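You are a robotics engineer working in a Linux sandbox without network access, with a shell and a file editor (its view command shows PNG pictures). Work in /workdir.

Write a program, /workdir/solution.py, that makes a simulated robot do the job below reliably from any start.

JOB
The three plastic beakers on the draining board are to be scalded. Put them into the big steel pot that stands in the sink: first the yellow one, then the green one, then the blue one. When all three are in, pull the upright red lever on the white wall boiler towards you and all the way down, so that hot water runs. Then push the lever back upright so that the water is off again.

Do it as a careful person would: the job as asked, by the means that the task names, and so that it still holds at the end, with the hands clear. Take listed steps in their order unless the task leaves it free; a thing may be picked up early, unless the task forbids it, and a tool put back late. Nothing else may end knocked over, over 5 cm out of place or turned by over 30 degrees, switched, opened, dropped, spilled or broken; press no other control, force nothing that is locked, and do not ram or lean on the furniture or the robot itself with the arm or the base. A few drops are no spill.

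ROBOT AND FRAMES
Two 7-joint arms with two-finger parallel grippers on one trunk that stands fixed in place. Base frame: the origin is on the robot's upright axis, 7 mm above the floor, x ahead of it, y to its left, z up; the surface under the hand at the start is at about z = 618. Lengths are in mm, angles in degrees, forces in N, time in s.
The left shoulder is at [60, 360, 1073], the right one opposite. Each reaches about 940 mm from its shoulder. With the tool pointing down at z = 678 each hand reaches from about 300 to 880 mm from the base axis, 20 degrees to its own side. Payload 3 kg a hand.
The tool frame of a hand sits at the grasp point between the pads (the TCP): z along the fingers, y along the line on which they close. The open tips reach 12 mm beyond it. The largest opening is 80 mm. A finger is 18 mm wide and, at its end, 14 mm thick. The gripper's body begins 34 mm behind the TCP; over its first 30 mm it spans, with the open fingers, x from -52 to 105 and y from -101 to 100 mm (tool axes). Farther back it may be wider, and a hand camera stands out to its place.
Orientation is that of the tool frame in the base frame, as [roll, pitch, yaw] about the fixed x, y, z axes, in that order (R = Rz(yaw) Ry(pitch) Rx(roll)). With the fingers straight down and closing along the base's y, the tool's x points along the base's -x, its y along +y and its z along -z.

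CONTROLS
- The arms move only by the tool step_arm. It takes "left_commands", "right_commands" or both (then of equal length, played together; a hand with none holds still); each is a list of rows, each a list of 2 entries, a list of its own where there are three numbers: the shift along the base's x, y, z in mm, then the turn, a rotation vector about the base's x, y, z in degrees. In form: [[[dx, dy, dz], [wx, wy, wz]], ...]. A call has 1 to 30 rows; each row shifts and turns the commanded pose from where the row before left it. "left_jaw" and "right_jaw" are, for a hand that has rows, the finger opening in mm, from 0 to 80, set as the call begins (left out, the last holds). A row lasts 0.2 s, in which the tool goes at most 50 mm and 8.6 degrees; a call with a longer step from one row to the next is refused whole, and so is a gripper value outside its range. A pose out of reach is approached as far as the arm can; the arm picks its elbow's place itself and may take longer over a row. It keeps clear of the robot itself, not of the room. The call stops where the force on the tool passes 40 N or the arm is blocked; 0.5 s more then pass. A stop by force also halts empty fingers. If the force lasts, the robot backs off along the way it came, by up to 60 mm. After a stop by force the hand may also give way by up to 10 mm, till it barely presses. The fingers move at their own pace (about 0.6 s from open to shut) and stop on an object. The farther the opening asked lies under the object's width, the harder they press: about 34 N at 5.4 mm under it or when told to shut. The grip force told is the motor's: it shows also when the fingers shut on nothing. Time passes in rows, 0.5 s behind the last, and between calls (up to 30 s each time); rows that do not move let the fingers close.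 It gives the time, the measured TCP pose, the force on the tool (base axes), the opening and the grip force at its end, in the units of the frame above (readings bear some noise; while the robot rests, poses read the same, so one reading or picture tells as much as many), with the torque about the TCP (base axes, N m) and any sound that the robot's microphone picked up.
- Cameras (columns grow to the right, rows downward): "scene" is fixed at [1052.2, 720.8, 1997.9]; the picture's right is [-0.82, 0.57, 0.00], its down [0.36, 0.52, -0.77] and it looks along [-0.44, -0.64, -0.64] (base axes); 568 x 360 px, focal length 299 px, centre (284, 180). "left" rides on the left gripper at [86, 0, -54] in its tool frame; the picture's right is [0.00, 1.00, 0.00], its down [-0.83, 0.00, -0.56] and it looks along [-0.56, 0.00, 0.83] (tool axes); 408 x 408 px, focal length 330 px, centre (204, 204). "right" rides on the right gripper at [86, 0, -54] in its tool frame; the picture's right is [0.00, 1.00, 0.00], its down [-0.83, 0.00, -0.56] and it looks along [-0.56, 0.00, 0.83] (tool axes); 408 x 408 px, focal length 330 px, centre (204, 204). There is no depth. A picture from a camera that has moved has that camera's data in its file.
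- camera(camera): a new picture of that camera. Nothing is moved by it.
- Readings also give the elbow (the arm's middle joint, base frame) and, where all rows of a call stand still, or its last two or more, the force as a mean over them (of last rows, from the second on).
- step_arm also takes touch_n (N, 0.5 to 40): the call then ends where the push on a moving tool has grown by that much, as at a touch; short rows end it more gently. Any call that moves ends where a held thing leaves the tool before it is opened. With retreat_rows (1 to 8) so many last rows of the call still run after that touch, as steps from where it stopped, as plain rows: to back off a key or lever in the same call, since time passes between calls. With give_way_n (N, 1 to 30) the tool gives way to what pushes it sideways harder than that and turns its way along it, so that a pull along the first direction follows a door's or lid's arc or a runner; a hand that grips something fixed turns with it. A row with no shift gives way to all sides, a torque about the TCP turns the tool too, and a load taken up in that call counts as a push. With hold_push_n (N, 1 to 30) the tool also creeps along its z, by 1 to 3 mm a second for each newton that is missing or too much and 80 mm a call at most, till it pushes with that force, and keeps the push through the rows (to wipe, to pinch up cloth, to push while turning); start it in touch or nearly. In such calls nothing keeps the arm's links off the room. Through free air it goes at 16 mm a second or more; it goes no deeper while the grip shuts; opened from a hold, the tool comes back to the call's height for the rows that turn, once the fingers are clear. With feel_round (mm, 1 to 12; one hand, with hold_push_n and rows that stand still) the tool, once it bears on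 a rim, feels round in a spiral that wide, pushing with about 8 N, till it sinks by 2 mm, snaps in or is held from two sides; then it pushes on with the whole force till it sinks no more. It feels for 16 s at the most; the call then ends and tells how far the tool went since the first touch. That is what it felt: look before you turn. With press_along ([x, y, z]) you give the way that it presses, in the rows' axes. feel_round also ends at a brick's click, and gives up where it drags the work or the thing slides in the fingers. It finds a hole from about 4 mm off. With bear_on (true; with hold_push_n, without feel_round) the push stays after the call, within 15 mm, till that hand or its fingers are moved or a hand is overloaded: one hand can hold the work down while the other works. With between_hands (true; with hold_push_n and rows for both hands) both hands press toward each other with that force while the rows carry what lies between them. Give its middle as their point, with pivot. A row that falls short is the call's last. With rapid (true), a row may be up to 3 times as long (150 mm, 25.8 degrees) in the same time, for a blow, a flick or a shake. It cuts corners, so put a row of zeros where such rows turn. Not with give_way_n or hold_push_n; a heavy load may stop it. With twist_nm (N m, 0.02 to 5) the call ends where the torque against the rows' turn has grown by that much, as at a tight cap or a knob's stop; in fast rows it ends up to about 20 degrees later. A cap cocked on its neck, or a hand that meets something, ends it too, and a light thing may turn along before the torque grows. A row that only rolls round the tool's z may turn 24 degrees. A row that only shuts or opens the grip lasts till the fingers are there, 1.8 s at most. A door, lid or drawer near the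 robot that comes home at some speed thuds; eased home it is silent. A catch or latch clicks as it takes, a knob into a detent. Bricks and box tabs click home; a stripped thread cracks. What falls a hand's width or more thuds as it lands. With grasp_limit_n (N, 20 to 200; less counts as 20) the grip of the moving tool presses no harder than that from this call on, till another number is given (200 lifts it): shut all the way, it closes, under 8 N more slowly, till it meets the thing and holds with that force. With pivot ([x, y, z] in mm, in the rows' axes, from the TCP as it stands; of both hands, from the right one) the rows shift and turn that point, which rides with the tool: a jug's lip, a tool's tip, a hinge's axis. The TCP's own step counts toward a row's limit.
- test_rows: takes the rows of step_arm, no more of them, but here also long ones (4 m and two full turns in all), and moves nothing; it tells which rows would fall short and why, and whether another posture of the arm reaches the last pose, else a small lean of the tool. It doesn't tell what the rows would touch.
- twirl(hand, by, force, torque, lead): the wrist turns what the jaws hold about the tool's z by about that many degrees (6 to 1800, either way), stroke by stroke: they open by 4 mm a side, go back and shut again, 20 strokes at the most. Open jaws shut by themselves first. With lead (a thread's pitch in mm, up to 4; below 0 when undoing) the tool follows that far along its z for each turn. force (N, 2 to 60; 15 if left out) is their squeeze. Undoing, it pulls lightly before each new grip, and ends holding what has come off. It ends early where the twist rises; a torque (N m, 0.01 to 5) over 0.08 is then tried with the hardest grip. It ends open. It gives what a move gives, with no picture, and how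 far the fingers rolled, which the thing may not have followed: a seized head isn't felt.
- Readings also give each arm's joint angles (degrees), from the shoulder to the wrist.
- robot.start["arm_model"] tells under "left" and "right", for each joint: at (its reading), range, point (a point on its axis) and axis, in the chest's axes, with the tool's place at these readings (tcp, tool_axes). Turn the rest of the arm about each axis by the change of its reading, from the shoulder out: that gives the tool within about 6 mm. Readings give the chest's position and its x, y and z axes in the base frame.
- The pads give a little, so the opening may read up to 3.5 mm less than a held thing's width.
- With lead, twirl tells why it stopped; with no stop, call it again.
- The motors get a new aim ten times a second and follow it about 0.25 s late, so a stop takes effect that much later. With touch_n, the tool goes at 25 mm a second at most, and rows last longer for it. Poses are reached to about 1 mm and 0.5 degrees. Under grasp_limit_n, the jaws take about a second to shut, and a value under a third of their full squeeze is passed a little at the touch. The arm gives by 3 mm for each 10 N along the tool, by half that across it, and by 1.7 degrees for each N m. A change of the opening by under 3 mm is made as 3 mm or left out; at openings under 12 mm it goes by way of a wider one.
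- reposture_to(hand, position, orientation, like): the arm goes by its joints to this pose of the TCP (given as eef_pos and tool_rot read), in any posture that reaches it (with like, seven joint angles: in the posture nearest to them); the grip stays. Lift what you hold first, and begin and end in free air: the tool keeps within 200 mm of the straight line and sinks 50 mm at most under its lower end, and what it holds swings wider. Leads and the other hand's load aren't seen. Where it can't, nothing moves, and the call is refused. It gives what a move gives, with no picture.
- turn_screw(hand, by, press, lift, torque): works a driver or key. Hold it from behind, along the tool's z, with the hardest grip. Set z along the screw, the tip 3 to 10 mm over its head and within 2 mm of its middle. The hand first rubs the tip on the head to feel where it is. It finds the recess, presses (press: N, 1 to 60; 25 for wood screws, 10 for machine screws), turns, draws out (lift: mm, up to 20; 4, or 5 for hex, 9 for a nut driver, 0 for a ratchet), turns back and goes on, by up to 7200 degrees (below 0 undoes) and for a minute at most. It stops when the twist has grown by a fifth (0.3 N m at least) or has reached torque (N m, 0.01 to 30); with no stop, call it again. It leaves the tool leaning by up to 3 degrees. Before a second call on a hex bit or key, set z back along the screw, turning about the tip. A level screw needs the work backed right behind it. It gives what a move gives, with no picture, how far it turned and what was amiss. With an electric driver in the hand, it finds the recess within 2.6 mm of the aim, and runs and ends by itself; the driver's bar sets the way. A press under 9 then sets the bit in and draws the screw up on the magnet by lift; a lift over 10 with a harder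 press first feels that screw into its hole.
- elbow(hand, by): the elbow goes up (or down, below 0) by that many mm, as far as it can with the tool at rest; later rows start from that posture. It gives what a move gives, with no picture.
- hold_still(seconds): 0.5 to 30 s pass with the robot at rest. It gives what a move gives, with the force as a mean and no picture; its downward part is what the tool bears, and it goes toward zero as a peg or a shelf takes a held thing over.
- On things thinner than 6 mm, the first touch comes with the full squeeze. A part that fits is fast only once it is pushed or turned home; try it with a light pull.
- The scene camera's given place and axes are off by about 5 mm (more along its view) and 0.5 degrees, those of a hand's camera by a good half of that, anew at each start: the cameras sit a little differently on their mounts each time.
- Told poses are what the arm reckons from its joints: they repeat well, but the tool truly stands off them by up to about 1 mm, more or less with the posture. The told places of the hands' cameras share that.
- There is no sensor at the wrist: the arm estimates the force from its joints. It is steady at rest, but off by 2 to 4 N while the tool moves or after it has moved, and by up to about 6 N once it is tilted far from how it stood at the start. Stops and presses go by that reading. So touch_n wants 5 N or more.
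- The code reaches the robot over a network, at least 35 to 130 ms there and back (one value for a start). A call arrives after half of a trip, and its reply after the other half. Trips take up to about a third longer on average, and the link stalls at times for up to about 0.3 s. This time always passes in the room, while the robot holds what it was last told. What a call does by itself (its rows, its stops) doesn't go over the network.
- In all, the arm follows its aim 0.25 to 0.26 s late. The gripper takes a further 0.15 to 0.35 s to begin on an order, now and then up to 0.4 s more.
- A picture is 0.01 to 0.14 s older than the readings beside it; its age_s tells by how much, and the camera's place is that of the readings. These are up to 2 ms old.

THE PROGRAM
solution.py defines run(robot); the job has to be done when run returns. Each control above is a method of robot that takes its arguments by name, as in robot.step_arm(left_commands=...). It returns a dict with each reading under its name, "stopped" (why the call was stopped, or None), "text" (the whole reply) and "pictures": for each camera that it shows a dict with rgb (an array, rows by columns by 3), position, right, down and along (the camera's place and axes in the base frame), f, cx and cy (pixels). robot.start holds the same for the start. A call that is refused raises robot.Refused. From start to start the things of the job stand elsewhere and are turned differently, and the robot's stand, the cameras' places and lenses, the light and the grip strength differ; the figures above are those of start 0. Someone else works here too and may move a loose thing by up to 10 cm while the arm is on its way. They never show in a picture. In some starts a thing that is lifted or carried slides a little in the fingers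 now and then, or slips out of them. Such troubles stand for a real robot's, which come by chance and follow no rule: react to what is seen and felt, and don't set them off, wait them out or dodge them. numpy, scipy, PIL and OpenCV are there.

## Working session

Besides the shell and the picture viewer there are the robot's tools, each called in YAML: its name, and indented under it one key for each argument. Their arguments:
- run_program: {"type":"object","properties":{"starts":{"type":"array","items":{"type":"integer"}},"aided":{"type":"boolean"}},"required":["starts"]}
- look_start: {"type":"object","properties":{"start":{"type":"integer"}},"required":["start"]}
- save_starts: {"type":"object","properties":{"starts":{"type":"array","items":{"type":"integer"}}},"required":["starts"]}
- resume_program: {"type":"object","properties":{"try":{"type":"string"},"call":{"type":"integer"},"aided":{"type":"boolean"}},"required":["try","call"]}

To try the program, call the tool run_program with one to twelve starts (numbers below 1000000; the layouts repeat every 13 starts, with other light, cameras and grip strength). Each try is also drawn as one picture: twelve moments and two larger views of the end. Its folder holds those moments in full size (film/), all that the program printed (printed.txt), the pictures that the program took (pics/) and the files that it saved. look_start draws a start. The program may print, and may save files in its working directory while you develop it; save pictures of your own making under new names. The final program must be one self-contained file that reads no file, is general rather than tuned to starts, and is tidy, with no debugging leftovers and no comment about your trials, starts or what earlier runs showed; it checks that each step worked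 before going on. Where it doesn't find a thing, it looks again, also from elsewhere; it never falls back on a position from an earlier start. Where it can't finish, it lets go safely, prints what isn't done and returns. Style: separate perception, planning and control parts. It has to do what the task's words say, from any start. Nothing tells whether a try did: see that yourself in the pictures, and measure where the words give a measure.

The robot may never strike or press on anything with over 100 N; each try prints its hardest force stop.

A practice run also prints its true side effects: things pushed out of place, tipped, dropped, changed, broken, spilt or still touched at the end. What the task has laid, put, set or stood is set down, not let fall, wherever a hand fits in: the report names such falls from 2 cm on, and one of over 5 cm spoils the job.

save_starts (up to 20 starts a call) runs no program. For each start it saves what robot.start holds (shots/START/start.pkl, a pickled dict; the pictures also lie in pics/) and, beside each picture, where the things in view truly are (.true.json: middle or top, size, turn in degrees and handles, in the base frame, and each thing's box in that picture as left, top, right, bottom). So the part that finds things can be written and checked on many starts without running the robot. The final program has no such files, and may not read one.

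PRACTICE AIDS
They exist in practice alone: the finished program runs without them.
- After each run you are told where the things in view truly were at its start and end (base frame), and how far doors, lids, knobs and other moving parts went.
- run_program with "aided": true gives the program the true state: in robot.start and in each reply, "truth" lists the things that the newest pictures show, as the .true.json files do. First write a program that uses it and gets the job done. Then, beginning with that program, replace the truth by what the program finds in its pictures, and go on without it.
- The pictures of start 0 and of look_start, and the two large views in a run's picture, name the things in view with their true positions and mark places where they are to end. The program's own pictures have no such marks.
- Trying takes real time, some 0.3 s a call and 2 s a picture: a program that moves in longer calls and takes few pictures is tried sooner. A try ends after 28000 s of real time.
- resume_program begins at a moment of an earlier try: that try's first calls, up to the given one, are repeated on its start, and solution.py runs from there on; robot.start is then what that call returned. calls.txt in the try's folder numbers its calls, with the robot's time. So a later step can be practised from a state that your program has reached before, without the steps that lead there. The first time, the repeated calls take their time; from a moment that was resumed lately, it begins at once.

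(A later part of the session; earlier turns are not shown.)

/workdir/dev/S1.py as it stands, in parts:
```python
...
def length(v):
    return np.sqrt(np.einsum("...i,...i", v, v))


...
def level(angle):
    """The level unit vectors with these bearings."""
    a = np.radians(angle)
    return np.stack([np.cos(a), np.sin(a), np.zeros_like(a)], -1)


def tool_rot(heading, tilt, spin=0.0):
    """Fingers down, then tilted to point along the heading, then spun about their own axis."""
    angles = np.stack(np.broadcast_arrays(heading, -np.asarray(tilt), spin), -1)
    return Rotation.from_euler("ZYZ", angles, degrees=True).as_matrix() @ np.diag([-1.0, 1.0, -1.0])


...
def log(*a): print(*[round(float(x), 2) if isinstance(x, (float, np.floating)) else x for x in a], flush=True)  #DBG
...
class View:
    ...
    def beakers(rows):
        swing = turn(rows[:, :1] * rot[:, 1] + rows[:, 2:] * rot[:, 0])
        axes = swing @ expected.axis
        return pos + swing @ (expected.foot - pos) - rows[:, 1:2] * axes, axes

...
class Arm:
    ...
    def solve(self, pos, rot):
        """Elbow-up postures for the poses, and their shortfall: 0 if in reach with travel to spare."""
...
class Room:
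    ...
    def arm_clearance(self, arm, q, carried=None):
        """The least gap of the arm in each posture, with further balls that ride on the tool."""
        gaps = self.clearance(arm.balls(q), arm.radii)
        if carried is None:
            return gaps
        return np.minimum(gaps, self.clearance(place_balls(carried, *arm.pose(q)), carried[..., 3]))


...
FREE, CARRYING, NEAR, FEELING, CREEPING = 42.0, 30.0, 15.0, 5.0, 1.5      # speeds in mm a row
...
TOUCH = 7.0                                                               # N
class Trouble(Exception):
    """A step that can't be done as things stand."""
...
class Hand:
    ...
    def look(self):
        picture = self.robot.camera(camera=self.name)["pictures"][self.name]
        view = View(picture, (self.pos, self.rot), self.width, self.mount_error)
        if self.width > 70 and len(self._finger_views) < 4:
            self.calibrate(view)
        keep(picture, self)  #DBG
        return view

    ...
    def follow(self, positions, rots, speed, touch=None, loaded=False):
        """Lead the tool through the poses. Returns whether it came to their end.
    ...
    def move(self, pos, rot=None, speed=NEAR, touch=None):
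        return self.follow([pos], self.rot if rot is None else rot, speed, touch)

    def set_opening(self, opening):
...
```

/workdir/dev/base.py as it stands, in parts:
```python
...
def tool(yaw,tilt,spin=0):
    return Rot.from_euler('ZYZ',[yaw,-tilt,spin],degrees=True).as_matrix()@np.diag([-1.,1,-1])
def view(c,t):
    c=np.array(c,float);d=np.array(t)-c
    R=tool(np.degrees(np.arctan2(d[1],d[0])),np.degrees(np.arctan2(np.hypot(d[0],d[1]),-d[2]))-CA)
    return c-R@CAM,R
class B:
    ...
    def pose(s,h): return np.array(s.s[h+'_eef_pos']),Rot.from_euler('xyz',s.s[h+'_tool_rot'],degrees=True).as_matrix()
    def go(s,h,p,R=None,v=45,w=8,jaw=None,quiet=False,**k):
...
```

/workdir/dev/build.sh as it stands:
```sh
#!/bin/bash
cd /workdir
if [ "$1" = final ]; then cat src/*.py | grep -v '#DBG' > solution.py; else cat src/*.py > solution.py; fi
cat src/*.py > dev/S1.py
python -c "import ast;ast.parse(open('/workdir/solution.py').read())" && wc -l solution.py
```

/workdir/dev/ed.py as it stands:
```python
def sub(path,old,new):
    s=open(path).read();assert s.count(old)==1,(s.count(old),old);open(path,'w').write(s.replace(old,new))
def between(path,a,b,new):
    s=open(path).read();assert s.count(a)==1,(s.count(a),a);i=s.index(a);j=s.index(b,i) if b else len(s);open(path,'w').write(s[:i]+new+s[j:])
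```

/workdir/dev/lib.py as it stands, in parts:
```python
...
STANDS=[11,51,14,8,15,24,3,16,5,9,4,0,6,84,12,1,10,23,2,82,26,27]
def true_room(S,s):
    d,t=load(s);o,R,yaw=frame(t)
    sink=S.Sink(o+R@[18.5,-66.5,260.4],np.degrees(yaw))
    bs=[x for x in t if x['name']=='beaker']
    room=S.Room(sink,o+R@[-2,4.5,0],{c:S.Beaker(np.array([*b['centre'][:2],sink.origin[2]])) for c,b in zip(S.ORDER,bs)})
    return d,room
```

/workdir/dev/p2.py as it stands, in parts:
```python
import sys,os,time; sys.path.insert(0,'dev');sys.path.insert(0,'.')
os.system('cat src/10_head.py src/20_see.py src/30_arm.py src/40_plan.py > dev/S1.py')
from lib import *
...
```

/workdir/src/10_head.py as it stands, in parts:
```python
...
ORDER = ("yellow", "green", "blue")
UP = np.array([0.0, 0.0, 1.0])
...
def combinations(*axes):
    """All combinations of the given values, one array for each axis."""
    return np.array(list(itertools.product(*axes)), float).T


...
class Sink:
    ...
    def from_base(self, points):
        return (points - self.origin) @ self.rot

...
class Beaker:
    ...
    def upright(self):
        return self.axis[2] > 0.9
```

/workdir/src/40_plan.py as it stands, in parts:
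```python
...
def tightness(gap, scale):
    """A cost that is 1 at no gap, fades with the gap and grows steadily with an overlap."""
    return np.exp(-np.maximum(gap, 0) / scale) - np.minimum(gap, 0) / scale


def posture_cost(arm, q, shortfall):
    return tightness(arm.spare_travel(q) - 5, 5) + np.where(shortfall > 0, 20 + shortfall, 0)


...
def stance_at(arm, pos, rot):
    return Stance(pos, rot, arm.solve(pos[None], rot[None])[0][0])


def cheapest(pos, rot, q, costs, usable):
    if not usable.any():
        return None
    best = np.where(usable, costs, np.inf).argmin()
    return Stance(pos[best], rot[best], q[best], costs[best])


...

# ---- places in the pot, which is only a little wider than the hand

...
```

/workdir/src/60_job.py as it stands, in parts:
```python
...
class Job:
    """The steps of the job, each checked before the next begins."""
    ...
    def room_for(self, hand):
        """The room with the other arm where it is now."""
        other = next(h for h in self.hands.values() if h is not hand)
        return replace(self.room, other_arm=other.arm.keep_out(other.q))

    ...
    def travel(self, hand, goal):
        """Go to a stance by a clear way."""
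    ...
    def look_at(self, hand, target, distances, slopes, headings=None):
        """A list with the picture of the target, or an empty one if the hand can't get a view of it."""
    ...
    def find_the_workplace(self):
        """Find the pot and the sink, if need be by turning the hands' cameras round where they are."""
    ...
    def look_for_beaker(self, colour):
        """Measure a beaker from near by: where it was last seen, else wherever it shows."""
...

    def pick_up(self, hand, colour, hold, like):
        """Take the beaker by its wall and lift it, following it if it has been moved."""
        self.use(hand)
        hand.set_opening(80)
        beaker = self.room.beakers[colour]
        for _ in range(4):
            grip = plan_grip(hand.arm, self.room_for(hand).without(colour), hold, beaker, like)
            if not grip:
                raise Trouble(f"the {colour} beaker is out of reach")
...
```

View /tmp/m.png

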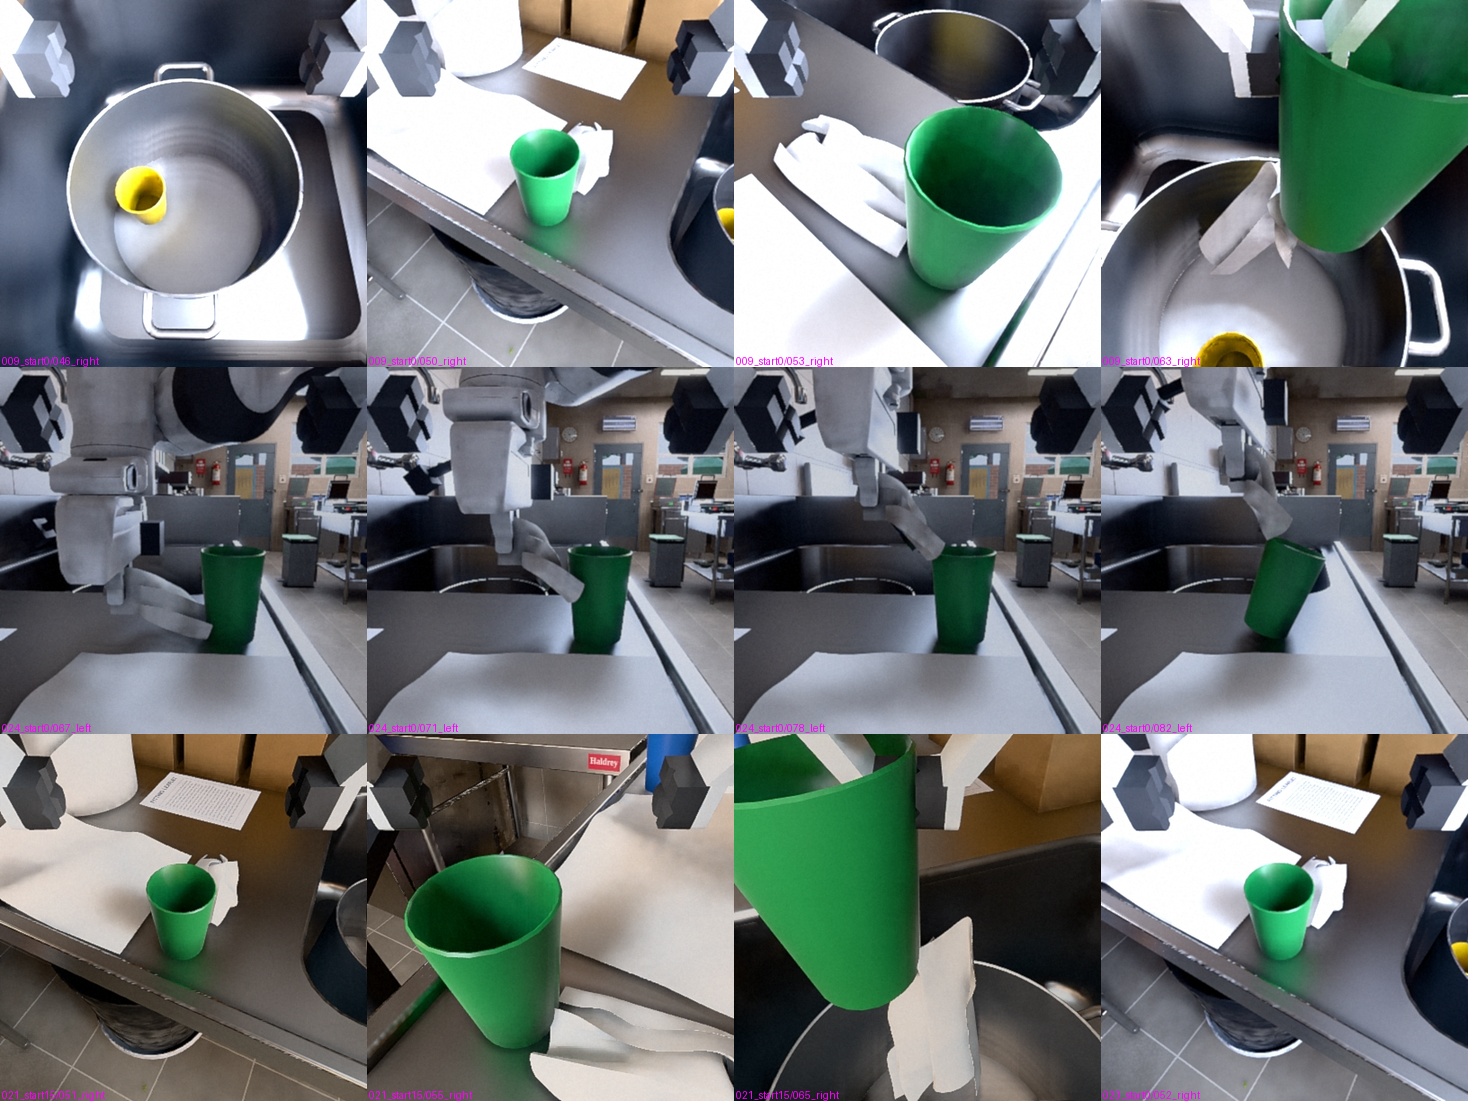

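```bash
cd /workdir && cp dev/base.py solution.py && cat >> solution.py <<'EOF'
def run(robot):
    b=B(robot);R=tool(180,0)
    print([x for x in b.s['truth'] if 'scrap' in x['name'] or (x['name']=='beaker' and abs(x['centre'][1])<100)])
    def tr(tag):
        print(tag,[(x['centre'],x.get('own_corners',x.get('tilt'))) for x in b.s['truth'] if 'scrap' in x['name'] or (x['name']=='beaker' and abs(x['centre'][1])<100)])
    p,Rl=b.pose('left');b.go('left',p+[-60,0,100],Rl)
    b.go('left',*view((490,50,1090),(625,-41,985)))
    for i,(x,z) in enumerate(((725,940),(712,970),(700,1000),(700,1020),(700,1030),(700,1040),(697,1045),(692,1048),(686,1052),(680,1056),(674,1060),(668,1065),(662,1070),(662,1080))):
        b.go('right',(x,-40,z),R,v=8,quiet=1);tr((x,z))
        if i>1: robot.camera(camera='left')
    print("\n"*3000)
EOF
```

```text
(no output)
```

resume_program:
  try: "023_start0"
  call: 48
  aided: true

```text
start 0: the program ran to its end; ended at 113 s after 28 calls; force stops 0; side effects: wiper scrap was pushed out of place; wiper scrap is still touched; picture: runs/025_start0/film.png
truly, at the start (base frame, mm): beaker middle [612.0, -166.0, 939.0], turned -1.0 degrees; stock pot top [809.0, -373.0, 628.0], turned -1.0 degrees; beaker middle [594.0, -41.0, 939.0], turned -1.0 degrees; beaker middle [608.0, 387.0, 939.0], turned -73.0 degrees; boiler tap middle [790.0, -292.0, 1480.0], turned to 0.0 degrees (shut 0.0, open 60.0); pot sink mixer spout middle [981.0, -321.0, 1263.0], turned to -18.0 degrees (shut -80.0, open 80.0); wiper paper roll middle [861.0, 285.0, 991.0], turned -1.0 degrees
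truly, at the end (base frame, mm): beaker middle [613.0, -44.0, 945.0], turned -9.0 degrees; beaker middle [608.0, 387.0, 939.0], turned -73.0 degrees; boiler tap middle [790.0, -292.0, 1480.0], turned to 0.0 degrees (shut 0.0, open 60.0); paper scrap middle [641.0, -44.0, 1054.0], its own corners [[681.0, -40.0, 1073.0], [670.0, -33.0, 1061.0], [601.0, -27.0, 1026.0], [636.0, -59.0, 1007.0]], 16% lying open; torn paper towel middle [649.0, 173.0, 896.0], its own corners [[542.0, 18.0, 896.0], [751.0, 12.0, 890.0], [756.0, 326.0, 917.0], [548.0, 334.0, 891.0]], 100% lying open; fitting leaflet middle [924.0, 64.0, 889.0], its own corners [[853.0, -39.0, 889.0], [995.0, -38.0, 889.0], [995.0, 167.0, 889.0], [853.0, 166.0, 890.0]], 100% lying open; wiper paper roll middle [861.0, 285.0, 991.0], turned -1.0 degrees; carton flap middle [1070.0, -35.0, 1081.0], turned to 12.0 degrees (shut 0.0, open 170.0); carton flap middle [1062.0, 45.0, 1078.0], turned to 16.0 degrees (shut 0.0, open 170.0); carton flap middle [1070.0, -97.0, 1077.0], turned to 4.0 degrees (shut 0.0, open 170.0); pot sink hot tap middle [1015.0, -267.0, 1129.0], turned to 0.0 degrees (shut 0.0, open 120.0); small carton middle [1070.0, -66.0, 981.0], turned 0.0 degrees; carton flap middle [1066.0, 108.0, 1073.0], turned to 6.0 degrees (shut 0.0, open 170.0); small carton middle [1064.0, 77.0, 978.0], turned -4.0 degrees
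truly, parts that move: boiler tap turns from 0 (shut) to 60 (open) degrees: 0 at the start, 0 to 0 on the way, 0 at the end; pot sink mixer spout turns from -80 (shut) to 80 (open) degrees: -18 at the start, -18 to -18 on the way, -18 at the end; carton flap turns from 0 (shut) to 170 (open) degrees: 12 at the start, 12 to 12 on the way, 12 at the end; carton flap turns from 0 (shut) to 170 (open) degrees: 16 at the start, 16 to 16 on the way, 16 at the end; carton flap turns from 0 (shut) to 170 (open) degrees: 4 at the start, 4 to 4 on the way, 4 at the end; carton flap turns from 0 (shut) to 170 (open) degrees: 6 at the start, 6 to 6 on the way, 6 at the end; pot sink hot tap turns from 0 (shut) to 120 (open) degrees: 0 at the start, 0 to 0 on the way, 0 at the end; carton flap turns from 0 (shut) to 170 (open) degrees: 10 at the start, 10 to 10 on the way, 10 at the end
```

```bash
cd /workdir && grep -v '^$' runs/025_start0/printed.txt | cut -c1-260; cat > dev/crop.py <<'EOF'
import sys
from PIL import Image,ImageDraw
out,cols,scale=sys.argv[1],int(sys.argv[2]),float(sys.argv[3]);box=tuple(map(int,sys.argv[4].split(',')))
ims=[]
for f in sys.argv[5:]:
    im=Image.open(f).convert('RGB')
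    if im.size==(408,408): im=im.rotate(180)
    im=im.crop(box);im=im.resize((int(im.width*scale),int(im.height*scale)),Image.LANCZOS)
    ImageDraw.Draw(im).text((2,im.height-12),f.replace('runs/','').replace('pics/','')[:-4],fill=(255,0,255));ims.append(im)
w=max(i.width for i in ims);h=max(i.height for i in ims)
M=Image.new('RGB',(w*cols,h*((len(ims)+cols-1)//cols)))
for i,im in enumerate(ims):M.paste(im,(i%cols*w,i//cols*h))
M.save(out)
EOF
python dev/crop.py /tmp/m.png 4 1.4 60,60,320,300 runs/025_start0/pics/*_left.png
```

```text
[{'name': 'beaker', 'centre': [594.0, -41.0, 939.0], 'size': [72.0, 68.0, 100.0], 'yaw': -1.0, 'tilt': 0, 'foot_top_z': [888.0, 989.0]}, {'name': 'paper scrap', 'centre': [686.0, -42.0, 898.0], 'corners': [[745.0, -19.0, 889.0], [620.0, -12.0, 889.0], [631.0, 
95.3 left [576.1, 191.9, 1172.6] [20.9, -8.7, -14.8, 120.8, 47.3, 67.0, -99.4] [-0.7, -0.2, 1.2] 79.9 0.1 None []
97.2 left [573.6, 34.9, 1095.2] [24.9, -1.5, 6.7, 125.8, 15.7, 30.0, -24.6] [-1.0, 0.0, 1.2] 79.9 0.1 None []
(725, 940) [([595.0, -41.0, 939.0], 0), ([681.0, -42.0, 926.0], [[745.0, -41.0, 933.0], [734.0, -39.0, 926.0], [616.0, -22.0, 910.0], [652.0, -58.0, 889.0]])]
(712, 970) [([595.0, -41.0, 939.0], 0), ([674.0, -40.0, 952.0], [[732.0, -39.0, 963.0], [722.0, -37.0, 956.0], [614.0, -15.0, 933.0], [656.0, -57.0, 911.0]])]
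(700, 1000) [([595.0, -41.0, 939.0], 0), ([667.0, -39.0, 980.0], [[719.0, -41.0, 993.0], [709.0, -38.0, 986.0], [613.0, -12.0, 958.0], [653.0, -54.0, 937.0]])]
(700, 1020) [([595.0, -41.0, 939.0], 0), ([667.0, -39.0, 1000.0], [[720.0, -40.0, 1013.0], [709.0, -38.0, 1006.0], [614.0, -12.0, 978.0], [654.0, -53.0, 957.0]])]
(700, 1030) [([595.0, -41.0, 939.0], 0), ([668.0, -38.0, 1010.0], [[720.0, -40.0, 1023.0], [709.0, -38.0, 1016.0], [615.0, -11.0, 988.0], [655.0, -51.0, 966.0]])]
(700, 1040) [([595.0, -41.0, 939.0], 0), ([669.0, -38.0, 1019.0], [[720.0, -40.0, 1033.0], [710.0, -38.0, 1026.0], [615.0, -9.0, 998.0], [656.0, -50.0, 975.0]])]
(697, 1045) [([595.0, -41.0, 939.0], 0), ([667.0, -38.0, 1023.0], [[717.0, -40.0, 1038.0], [707.0, -38.0, 1031.0], [612.0, -10.0, 1003.0], [655.0, -48.0, 978.0]])]
(692, 1048) [([595.0, -41.0, 939.0], 0), ([664.0, -39.0, 1026.0], [[712.0, -41.0, 1041.0], [702.0, -39.0, 1034.0], [610.0, -9.0, 1006.0], [651.0, -50.0, 981.0]])]
(686, 1052) [([595.0, -41.0, 939.0], 0), ([659.0, -38.0, 1029.0], [[705.0, -40.0, 1044.0], [695.0, -38.0, 1037.0], [608.0, -9.0, 1009.0], [647.0, -48.0, 984.0]])]
(680, 1056) [([595.0, -41.0, 939.0], 0), ([656.0, -40.0, 1032.0], [[700.0, -41.0, 1049.0], [690.0, -38.0, 1042.0], [609.0, -10.0, 1009.0], [644.0, -50.0, 986.0]])]
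(674, 1060) [([599.0, -44.0, 939.0], 0), ([652.0, -43.0, 1035.0], [[694.0, -40.0, 1053.0], [683.0, -38.0, 1046.0], [612.0, -19.0, 1010.0], [641.0, -58.0, 990.0]])]
(668, 1065) [([597.0, -45.0, 940.0], 2), ([647.0, -43.0, 1039.0], [[688.0, -40.0, 1057.0], [678.0, -38.0, 1050.0], [606.0, -23.0, 1012.0], [636.0, -56.0, 994.0]])]
(662, 1070) [([595.0, -46.0, 942.0], 7), ([641.0, -44.0, 1044.0], [[682.0, -40.0, 1063.0], [671.0, -33.0, 1052.0], [600.0, -25.0, 1016.0], [631.0, -59.0, 999.0]])]
(662, 1080) [([612.0, -44.0, 945.0], 22), ([641.0, -44.0, 1054.0], [[681.0, -40.0, 1073.0], [670.0, -33.0, 1062.0], [600.0, -29.0, 1026.0], [635.0, -58.0, 1007.0]])]
```

View /tmp/m.png

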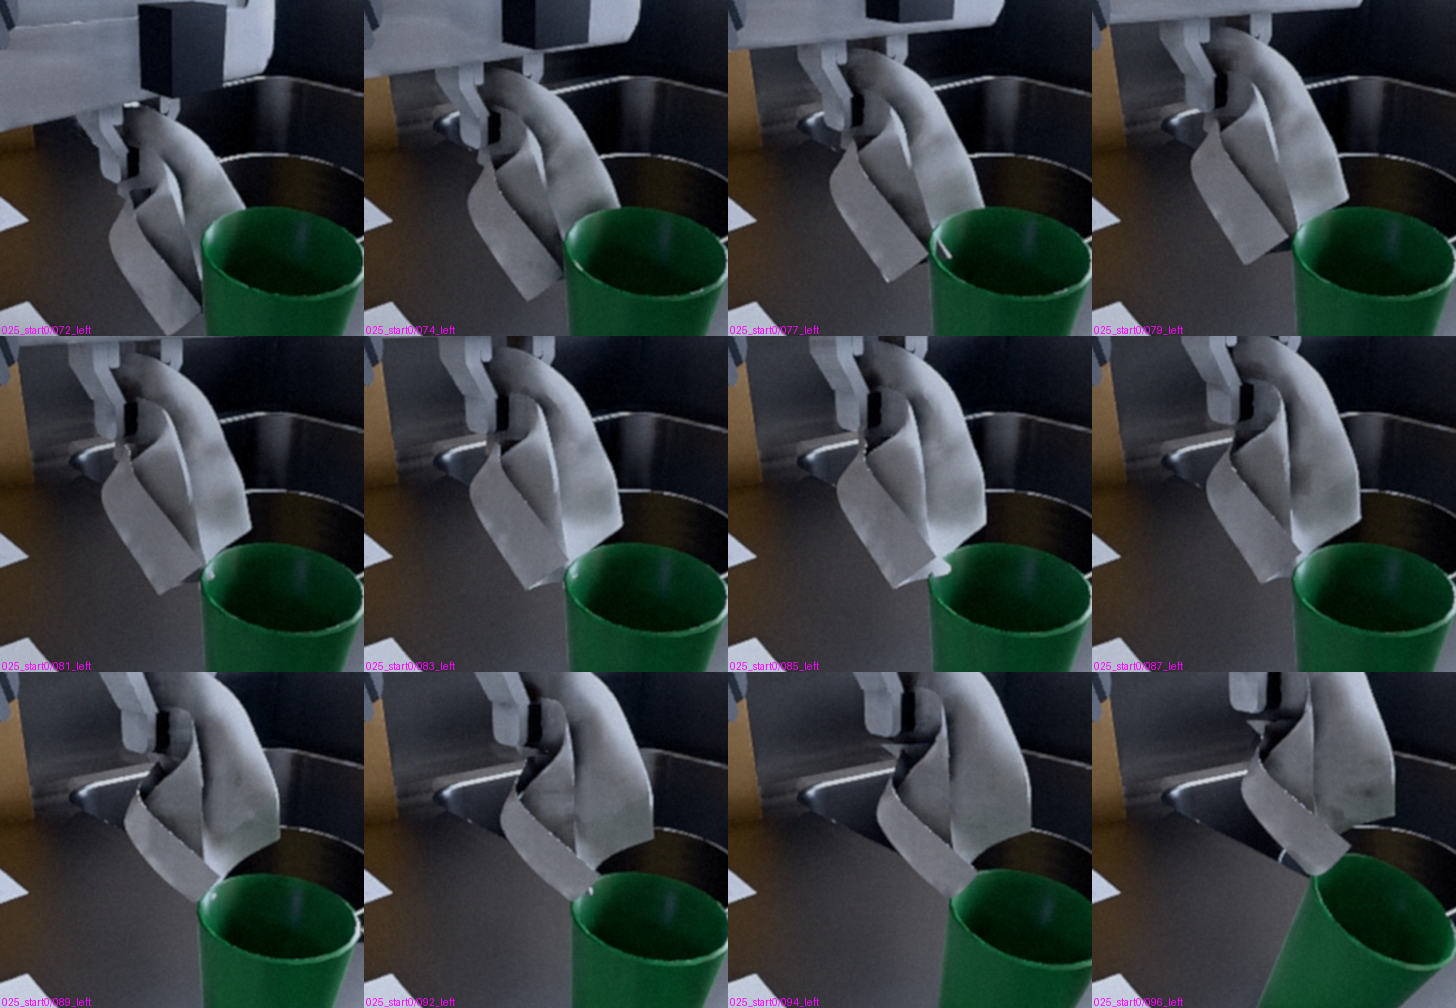

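```bash
cd /workdir && sed -n 36,52p runs/023_start0/calls.txt | cut -c1-200; sed -n '/^def run/,$p' runs/023_start0/solution.py; cat > dev/reach.py <<'EOF'
import sys;sys.path.insert(0,'/workdir/dev')
from lib import *;import S1 as S
for s in STANDS:
    d,room=true_room(S,s);g=room.beakers['green'].foot;h=room.sink.heading;out=f"{s:3d} h={h:4.0f} "
    for n in S.HANDS:
        arm=S.Arm(d,n);out+=f"| {n[0]} {S.length((g-arm.shoulder)[:2]):4.0f}"
        for back,up in ((100,14),(140,14),(110,100)):
            t=np.arange(-60,61,5.);ok=np.zeros(len(t),bool)
            for spin in (0,180):
                q,sh=arm.solve(np.tile(g+back*S.level(h)+up*S.UP,(len(t),1)),S.tool_rot(h,t,spin));ok|=sh==0
            out+=f" [{t[ok].min():3.0f},{t[ok].max():3.0f}]" if ok.any() else " [  -,  -]"
    print(out)
EOF
python dev/reach.py
```

```text
36 74.8 s camera
37 77.8 s step_arm
38 79.0 s reposture_to
39 79.1 s camera
40 81.2 s step_arm
41 84.2 s step_arm
42 85.0 s elbow
43 87.7 s step_arm
44 89.3 s step_arm
45 91.6 s step_arm
46 93.1 s step_arm
47 93.1 s camera
48 94.2 s hold_still
49 96.3 s step_arm
50 96.3 s camera
51 97.4 s hold_still
52 99.3 s step_arm
def run(robot):
    b=B(robot)
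    def tr(tag):
        robot.camera(camera='left');b.s=robot.hold_still(seconds=0.5)
        print(tag,b.s['right_gripper_width'],b.s['right_contact_force'],[(x['centre'],x.get('own_corners',[0,0,x.get('tilt')])[2]) for x in b.s['truth'] if 'scrap' in x['name'] or (x['name']=='beaker' and abs(x['centre'][1])<100)])
    b.go('right',(650,-40,1100),tool(90,0),jaw=60,quiet=1)
    R=tool(180,0)
    b.go('right',(735,-40,1030),R,quiet=1)
    b.s=robot.elbow(hand='right',by=200)
    b.go('left',(540,300,1200),tool(-60,30),quiet=1)
    b.go('left',*view((630,290,1050),(650,-40,990)),quiet=1)
    b.go('right',(735,-40,903),R,v=15,quiet=1)
    b.go('right',(735,-40,903),R,jaw=0,quiet=1);tr('pinch')
    for x,z in ((715,960),(680,1000),(650,1020),(635,1040),(628,1060),(625,1085),(625,1110),(625,1140)):
        b.go('right',(x,-38,z),R,v=8,quiet=1);tr((x,z))
 11 h= -50 | l  824 [ 50, 60] [  -,  -] [ 55, 60]| r  309 [-60, 60] [-60, 55] [-60, 60]
 51 h= -43 | l  897 [  -,  -] [  -,  -] [  -,  -]| r  340 [-60, 35] [-60, 35] [-60, 45]
 14 h= -41 | l  777 [ 25, 60] [ 40, 60] [ 30, 60]| r  505 [-60, 60] [-60, 60] [-60, 60]
  8 h= -40 | l  850 [  -,  -] [  -,  -] [  -,  -]| r  299 [-60, 25] [-60, 35] [-60, 40]
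 15 h= -39 | l  935 [  -,  -] [  -,  -] [  -,  -]| r  449 [-60, 40] [-60, 40] [-60, 60]
 24 h=  -5 | l  720 [  0, 60] [ 15, 60] [  5, 60]| r  573 [-40, 45] [-25, 50] [-30, 55]
  3 h=  -4 | l  508 [-50, 45] [-40, 45] [-45, 50]| r  843 [  -,  -] [  -,  -] [  -,  -]
 16 h=  -4 | l  732 [  5, 60] [ 20, 60] [ 10, 60]| r  634 [-20, 50] [-10, 55] [-15, 60]
  5 h=  -3 | l  705 [  0, 60] [ 10, 60] [  5, 60]| r  614 [-25, 50] [-15, 55] [-20, 60]
  9 h=  -3 | l  643 [-20, 55] [-10, 55] [-15, 60]| r  652 [-20, 60] [-10, 60] [-15, 60]
  4 h=  -2 | l  623 [-25, 55] [-15, 55] [-20, 60]| r  619 [-30, 60] [-20, 60] [-25, 60]
  0 h=  -1 | l  668 [-15, 60] [ -5, 60] [-10, 60]| r  622 [-25, 50] [-15, 55] [-20, 60]
  6 h=  -0 | l  517 [-50, 45] [-40, 45] [-45, 50]| r  741 [  5, 60] [ 15, 60] [ 10, 60]
 84 h=  -0 | l  694 [ -5, 60] [  5, 60] [  0, 60]| r  690 [ -5, 60] [  5, 60] [  0, 60]
 12 h=   2 | l  593 [-35, 55] [-25, 55] [-30, 60]| r  627 [-25, 60] [-15, 60] [-20, 60]
  1 h=   4 | l  563 [-40, 45] [-30, 50] [-35, 60]| r  697 [ -5, 60] [  5, 60] [  0, 60]
 10 h=   4 | l  672 [-15, 60] [ -5, 60] [-10, 60]| r  642 [-20, 50] [-10, 55] [-10, 60]
 23 h=   4 | l  712 [  0, 60] [ 10, 60] [  5, 60]| r  687 [ -5, 55] [  5, 60] [  0, 60]
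  2 h=   6 | l  667 [-15, 60] [ -5, 60] [-10, 60]| r  684 [ -5, 55] [  5, 60] [  0, 60]
 82 h=  43 | l  482 [-60, 60] [-60, 60] [-60, 60]| r  836 [  -,  -] [  -,  -] [  -,  -]
 26 h=  44 | l  447 [-60, 45] [-60, 40] [-60, 60]| r  956 [  -,  -] [  -,  -] [  -,  -]
 27 h=  49 | l  442 [-60, 60] [-60, 60] [-60, 60]| r  871 [  -,  -] [  -,  -] [  -,  -]
```

```bash
cd /workdir && cat > dev/mk2.sh <<'EOS'
# pinch x, y, tilt ; path of (x,z,tilt)
cp dev/base.py solution.py; cat >> solution.py <<EOF
def run(robot):
    b=B(robot);X,Y,T=$1
    def tr(tag):
        print(tag,b.s['right_gripper_width'],[(x['centre'],x.get('own_corners',x.get('tilt'))) for x in b.s['truth'] if 'scrap' in x['name'] or (x['name']=='beaker' and abs(x['centre'][1])<100)])
    b.go('left',*view((560,200,1060),(640,-41,975)),quiet=1)
    b.go('right',(X,Y,1000),tool(180,T),jaw=76,quiet=1)
    b.go('right',(X,Y,903),v=15,quiet=1);robot.camera(camera='left')
    b.go('right',(X,Y,903),jaw=0,quiet=1);b.s=robot.hold_still(seconds=0.5);tr('pinch');robot.camera(camera='left')
    for i,(x,z,t) in enumerate(($2)):
        b.go('right',(X+x,Y,903+z),tool(180,t),v=${3:-8},quiet=1);tr((x,z,t))
        robot.camera(camera='left')
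    robot.camera(camera='right')
    print("\n"*3000)
EOF
EOS
bash dev/mk2.sh "692,-40,0" "(0,30,0),(0,60,0),(0,80,0),(-4,90,0),(-8,100,0),(-12,110,0),(-16,120,0),(-20,130,0),(-24,145,0)"
```

```text
(no output)
```

resume_program:
  try: "023_start0"
  call: 44
  aided: true

```text
start 0: the program ran to its end; ended at 107 s after 26 calls; force stops 0; side effects: wiper scrap was pushed out of place; wiper scrap is still touched; picture: runs/026_start0/film.png
truly, at the start (base frame, mm): beaker middle [612.0, -166.0, 939.0], turned -1.0 degrees; stock pot top [809.0, -373.0, 628.0], turned -1.0 degrees; beaker middle [594.0, -41.0, 939.0], turned -1.0 degrees; beaker middle [608.0, 387.0, 939.0], turned -73.0 degrees; boiler tap middle [790.0, -292.0, 1480.0], turned to 0.0 degrees (shut 0.0, open 60.0); pot sink mixer spout middle [981.0, -321.0, 1263.0], turned to -18.0 degrees (shut -80.0, open 80.0); wiper paper roll middle [861.0, 285.0, 991.0], turned -1.0 degrees
truly, at the end (base frame, mm): beaker middle [595.0, -41.0, 939.0], turned -2.0 degrees; beaker middle [608.0, 387.0, 939.0], turned -73.0 degrees; boiler tap middle [790.0, -292.0, 1480.0], turned to 0.0 degrees (shut 0.0, open 60.0); paper scrap middle [663.0, -42.0, 1038.0], its own corners [[710.0, -78.0, 1053.0], [721.0, -27.0, 1039.0], [598.0, -22.0, 1039.0], [627.0, -52.0, 1020.0]], 29% lying open; torn paper towel middle [649.0, 173.0, 896.0], its own corners [[542.0, 18.0, 896.0], [751.0, 12.0, 890.0], [756.0, 326.0, 917.0], [548.0, 334.0, 891.0]], 100% lying open; fitting leaflet middle [924.0, 64.0, 889.0], its own corners [[853.0, -39.0, 889.0], [995.0, -38.0, 889.0], [995.0, 167.0, 889.0], [853.0, 166.0, 890.0]], 100% lying open; wiper paper roll middle [861.0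, 285.0, 991.0], turned -1.0 degrees; carton flap middle [1070.0, -35.0, 1081.0], turned to 12.0 degrees (shut 0.0, open 170.0); carton flap middle [1062.0, 45.0, 1078.0], turned to 16.0 degrees (shut 0.0, open 170.0); carton flap middle [1070.0, -97.0, 1077.0], turned to 4.0 degrees (shut 0.0, open 170.0); small carton middle [1070.0, -66.0, 981.0], turned 0.0 degrees; small carton middle [1064.0, 77.0, 978.0], turned -4.0 degrees; pot sink hot tap middle [1015.0, -267.0, 1129.0], turned to 0.0 degrees (shut 0.0, open 120.0); carton flap middle [1066.0, 108.0, 1073.0], turned to 6.0 degrees (shut 0.0, open 170.0)
truly, parts that move: boiler tap turns from 0 (shut) to 60 (open) degrees: 0 at the start, 0 to 0 on the way, 0 at the end; pot sink mixer spout turns from -80 (shut) to 80 (open) degrees: -18 at the start, -18 to -18 on the way, -18 at the end; carton flap turns from 0 (shut) to 170 (open) degrees: 12 at the start, 12 to 12 on the way, 12 at the end; carton flap turns from 0 (shut) to 170 (open) degrees: 16 at the start, 16 to 16 on the way, 16 at the end; carton flap turns from 0 (shut) to 170 (open) degrees: 4 at the start, 4 to 4 on the way, 4 at the end; pot sink hot tap turns from 0 (shut) to 120 (open) degrees: 0 at the start, 0 to 0 on the way, 0 at the end; carton flap turns from 0 (shut) to 170 (open) degrees: 6 at the start, 6 to 6 on the way, 6 at the end; carton flap turns from 0 (shut) to 170 (open) degrees: 10 at the start, 10 to 10 on the way, 10 at the end
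```

```bash
cd /workdir && grep -v '^$' runs/026_start0/printed.txt | sed 's/\.0//g' | cut -c1-260; python dev/crop.py /tmp/m.png 4 1.1 40,40,370,340 runs/026_start0/pics/*_left.png runs/026_start0/pics/*_right.png
```

```text
pinch 2.1 [([594, -41, 939], 0), ([686, -42, 895], [[735, -76, 910], [747, -34, 894], [620, -31, 898], [650, -56, 889]])]
(0, 30, 0) 2.1 [([594, -41, 939], 0), ([687, -42, 922], [[735, -77, 938], [746, -27, 923], [622, -20, 923], [650, -54, 906]])]
(0, 60, 0) 2.1 [([594, -41, 939], 0), ([687, -42, 952], [[736, -78, 968], [747, -27, 954], [625, -18, 954], [651, -52, 935]])]
(0, 80, 0) 2.1 [([594, -41, 939], 0), ([687, -41, 973], [[734, -78, 988], [746, -27, 974], [628, -12, 978], [649, -50, 955]])]
(-4, 90, 0) 2.1 [([594, -41, 939], 0), ([683, -42, 982], [[731, -79, 997], [742, -27, 983], [622, -14, 985], [647, -49, 963]])]
(-8, 100, 0) 2.1 [([594, -41, 939], 0), ([679, -39, 993], [[726, -77, 1009], [737, -25, 994], [628, -3, 999], [645, -52, 975]])]
(-12, 110, 0) 2.1 [([595, -41, 939], 0), ([676, -42, 1002], [[723, -80, 1016], [735, -27, 1004], [614, -20, 1005], [642, -56, 984]])]
(-16, 120, 0) 2.1 [([595, -41, 939], 0), ([671, -42, 1012], [[718, -78, 1028], [730, -26, 1014], [606, -22, 1013], [635, -51, 995]])]
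(-20, 130, 0) 2.1 [([595, -41, 939], 0), ([667, -42, 1022], [[715, -78, 1037], [726, -27, 1024], [603, -22, 1023], [632, -52, 1004]])]
(-24, 145, 0) 2.1 [([595, -41, 939], 0), ([663, -42, 1037], [[710, -78, 1052], [722, -27, 1038], [598, -22, 1038], [627, -52, 1020]])]
```

View /tmp/m.png

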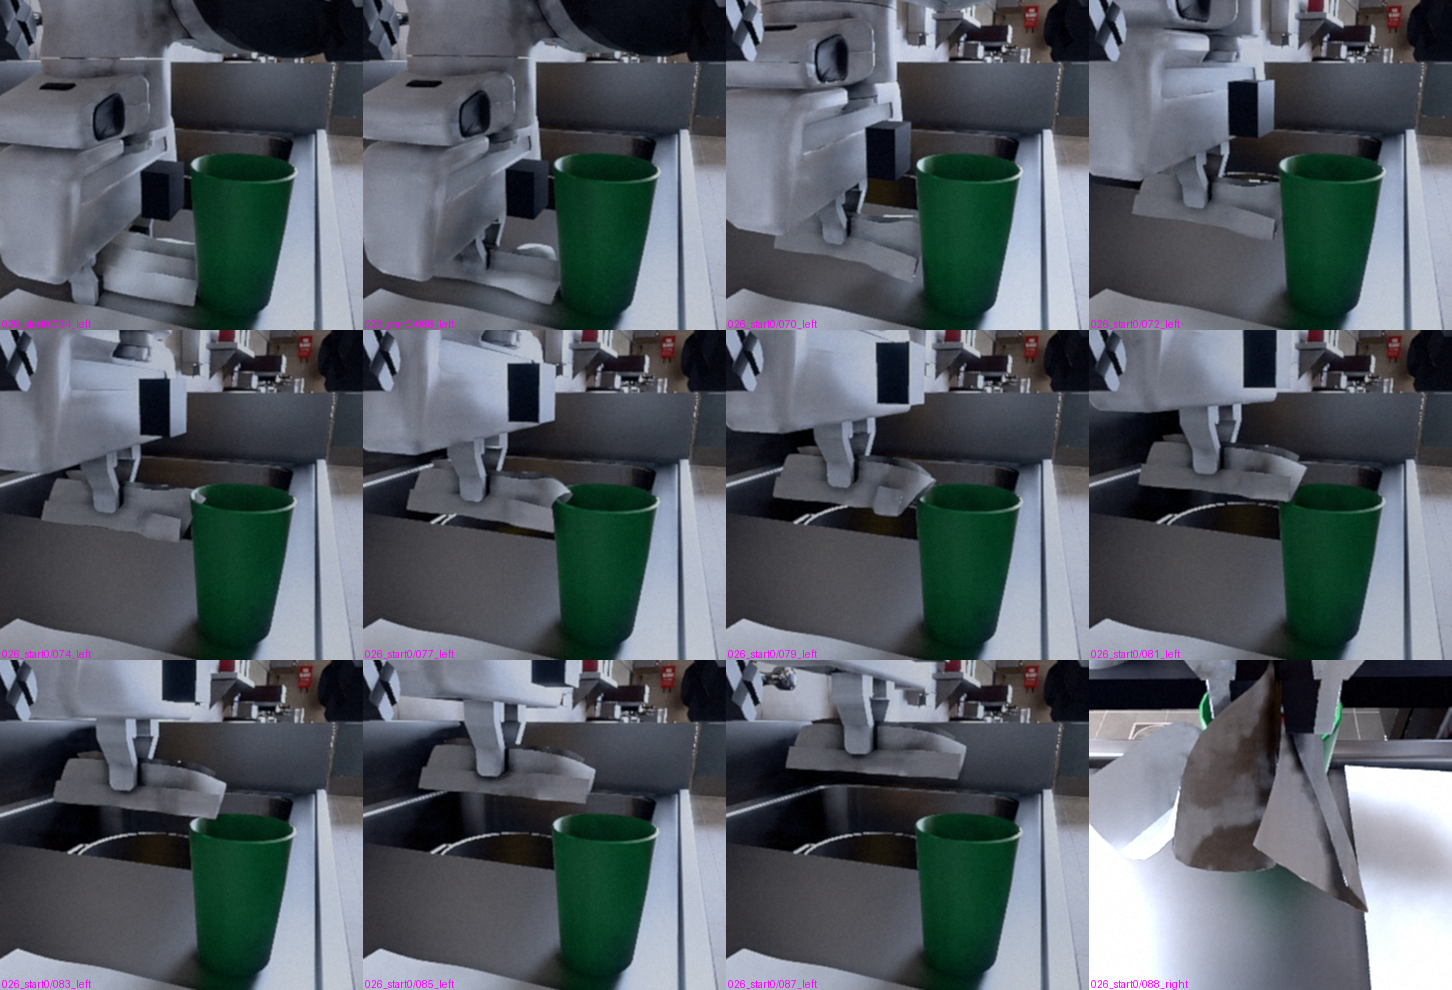

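```bash
cd /workdir && tail -3 runs/026_start0/calls.txt; cp dev/base.py solution.py; cat >> solution.py <<'EOF'
def run(robot):
    b=B(robot);X,Y=692,-40
    def tr(tag):
        print(tag,b.s['right_gripper_width'],[(x['centre'],x.get('own_corners',x.get('tilt'))) for x in b.s['truth'] if 'scrap' in x['name'] or (x['name']=='beaker' and abs(x['centre'][1])<100)])
    for x,z,j in ((22,145,0),(22,20,0),(16,2,0),(16,2,70),(16,2,70),(16,120,70)):
        b.go('right',(X+x,Y,903+z),tool(180,0),v=15,jaw=j,quiet=1);tr((x,z,j))
        robot.camera(camera='left')
    robot.camera(camera='right')
    print("\n"*3000)
EOF
```

```text
68 106.6 s step_arm
69 106.6 s camera
70 106.7 s camera
```

resume_program:
  try: "026_start0"
  call: 69
  aided: true

```text
start 0: the program ran to its end; ended at 116 s after 13 calls; force stops 0; side effects: none; picture: runs/027_start0/film.png
truly, at the start (base frame, mm): beaker middle [612.0, -166.0, 939.0], turned -1.0 degrees; stock pot top [809.0, -373.0, 628.0], turned -1.0 degrees; beaker middle [594.0, -41.0, 939.0], turned -1.0 degrees; beaker middle [608.0, 387.0, 939.0], turned -73.0 degrees; boiler tap middle [790.0, -292.0, 1480.0], turned to 0.0 degrees (shut 0.0, open 60.0); pot sink mixer spout middle [981.0, -321.0, 1263.0], turned to -18.0 degrees (shut -80.0, open 80.0); wiper paper roll middle [861.0, 285.0, 991.0], turned -1.0 degrees
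truly, at the end (base frame, mm): beaker middle [595.0, -41.0, 939.0], turned -2.0 degrees; beaker middle [608.0, 387.0, 939.0], turned -73.0 degrees; boiler tap middle [790.0, -292.0, 1480.0], turned to 0.0 degrees (shut 0.0, open 60.0); paper scrap middle [702.0, -42.0, 895.0], its own corners [[755.0, -80.0, 906.0], [761.0, -17.0, 895.0], [635.0, -36.0, 897.0], [664.0, -50.0, 889.0]], 37% lying open; torn paper towel middle [649.0, 173.0, 896.0], its own corners [[542.0, 18.0, 897.0], [751.0, 12.0, 890.0], [756.0, 326.0, 916.0], [548.0, 334.0, 891.0]], 100% lying open; fitting leaflet middle [924.0, 64.0, 889.0], its own corners [[853.0, -39.0, 889.0], [995.0, -38.0, 889.0], [995.0, 167.0, 889.0], [853.0, 166.0, 890.0]], 100% lying open; wiper paper roll middle [861.0, 285.0, 991.0], turned -1.0 degrees; carton flap middle [1070.0, -35.0, 1081.0], turned to 12.0 degrees (shut 0.0, open 170.0); small carton middle [1070.0, -66.0, 981.0], turned 0.0 degrees; carton flap middle [1062.0, 45.0, 1078.0], turned to 16.0 degrees (shut 0.0, open 170.0); carton flap middle [1070.0, -97.0, 1077.0], turned to 4.0 degrees (shut 0.0, open 170.0); small carton middle [1064.0, 77.0, 978.0], turned -4.0 degrees; carton flap middle [1066.0, 108.0, 1073.0], turned to 6.0 degrees (shut 0.0, open 170.0); pot sink hot tap middle [1015.0, -267.0, 1129.0], turned to 0.0 degrees (shut 0.0, open 120.0); carton flap middle [1062.0, 196.0, 1070.0], turned to 10.0 degrees (shut 0.0, open 170.0); small carton middle [1060.0, 227.0, 976.0], turned 3.0 degrees
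truly, parts that move: boiler tap turns from 0 (shut) to 60 (open) degrees: 0 at the start, 0 to 0 on the way, 0 at the end; pot sink mixer spout turns from -80 (shut) to 80 (open) degrees: -18 at the start, -18 to -18 on the way, -18 at the end; carton flap turns from 0 (shut) to 170 (open) degrees: 12 at the start, 12 to 12 on the way, 12 at the end; carton flap turns from 0 (shut) to 170 (open) degrees: 16 at the start, 16 to 16 on the way, 16 at the end; carton flap turns from 0 (shut) to 170 (open) degrees: 4 at the start, 4 to 4 on the way, 4 at the end; carton flap turns from 0 (shut) to 170 (open) degrees: 6 at the start, 6 to 6 on the way, 6 at the end; pot sink hot tap turns from 0 (shut) to 120 (open) degrees: 0 at the start, 0 to 0 on the way, 0 at the end; carton flap turns from 0 (shut) to 170 (open) degrees: 10 at the start, 10 to 10 on the way, 10 at the end
```

```bash
cd /workdir && cat > /tmp/e.py <<'EOF'
import sys;sys.path.insert(0,'/workdir/dev')
from ed import *
sub('src/40_plan.py','''# ---- places in the pot, which''','''# ---- a scrap of paper that has caught on a beaker

SCRAP_OPENING, SCRAP_GRIP_HEIGHT = 76.0, 15.0
# Away from the beaker and up: along the wall, inward over the rim's bead, back, and down again.
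SCRAP_WAY_OUT = np.array([(0, 80), (-16, 120), (-20, 140)], float)
SCRAP_WAY_BACK = np.array([(24, 140), (24, 20), (15, 2)], float)


def plan_scrap_grip(arm, room, scrap, beaker):
    """A pinch across the scrap, near enough to the beaker for it not to droop; or None."""
    offsets, tilts = combinations(np.arange(94, 125, 3.0), np.arange(-15, 21, 5.0))
    away = level(scrap.heading)
    pos = scrap.middle + (offsets - (scrap.middle - beaker.foot) @ away)[:, None] * away + SCRAP_GRIP_HEIGHT * UP
    rot = tool_rot(scrap.heading, tilts, 180)
    q, shortfall = arm.solve(pos, rot)
    gap = room.arm_clearance(arm, q)
    shortfall += arm.solve(pos + SCRAP_WAY_BACK[0] @ [away, UP], rot)[1]
    costs = 4 * tightness(gap, 3) + posture_cost(arm, q, shortfall) + offsets / 10 + np.abs(tilts) / 10
    return cheapest(pos, rot, q, costs, (shortfall == 0) & (gap > 3))


# ---- places in the pot, which''')
sub('src/10_head.py','''        return self.axis[2] > 0.9
''','''        return self.axis[2] > 0.9


@dataclass
class Scrap:
    """A strip of crumpled paper on the board, with the bearing from the beaker that it touches."""
    middle: np.ndarray
    heading: float
''')
sub('src/60_job.py','''    def pick_up(self, hand, colour, hold, like):''','''    def unhook(self, hand, scrap, beaker):
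        """Slide a scrap of paper up and off the beaker's wall, and lay it back just clear of it."""
        grip = plan_scrap_grip(hand.arm, self.room_for(hand), scrap, beaker)
        if not grip:
            raise Trouble("the paper at the beaker is out of reach")
        log("   scrap grip", hand.name, self.room.sink.from_base(grip.pos) - self.room.sink.from_base(beaker.foot), grip.rot[:, 2] * 57)  #DBG
        axes = np.array([level(scrap.heading), UP])
        above = grip.pos + SCRAP_WAY_BACK[0] @ axes
        self.travel(hand, stance_at(hand.arm, above, grip.rot))
        hand.look()  #DBG
        hand.set_opening(SCRAP_OPENING)
        if hand.move(grip.pos + 30 * UP, grip.rot) and hand.move(grip.pos, grip.rot, FEELING, TOUCH):
            hand.set_opening(0)
            hand.follow(grip.pos + SCRAP_WAY_OUT @ axes, grip.rot, FEELING)
            hand.follow(grip.pos + SCRAP_WAY_BACK @ axes, grip.rot, NEAR)
            hand.set_opening(SCRAP_OPENING)
        hand.move(above, grip.rot)

    def pick_up(self, hand, colour, hold, like):''')
EOF
python /tmp/e.py && dev/build.sh && cat >> solution.py <<'EOF'
def run(robot):
    job = Job(robot)
    try:
        job.find_the_workplace()
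        h=job.room.sink.heading
        for colour in ORDER:
            b=job.look_for_beaker(colour);hand=job.busy
            for side in (1,-1):
                log(colour,side,len(job.look_at(hand,b.foot+60*level(h),(340,390,300),(60,52,68),h+side*np.array([90,70,110,55]))),len(_kept))
            if colour=='green':
                log([x for x in hand.reading.get('truth',[]) if 'scrap' in x['name']])
                job.unhook(hand,Scrap(b.foot+91*level(h)+2*level(h+90),h+2),b)
                job.look_for_beaker(colour)
        pickle.dump((job.room.sink.origin,h,{c:b.foot for c,b in job.room.beakers.items()}),open('room.pkl','wb'))
    except Trouble as error:
        print("Not done:", error)
    print("\n"*3000)
EOF
```

```text
1612 solution.py
```

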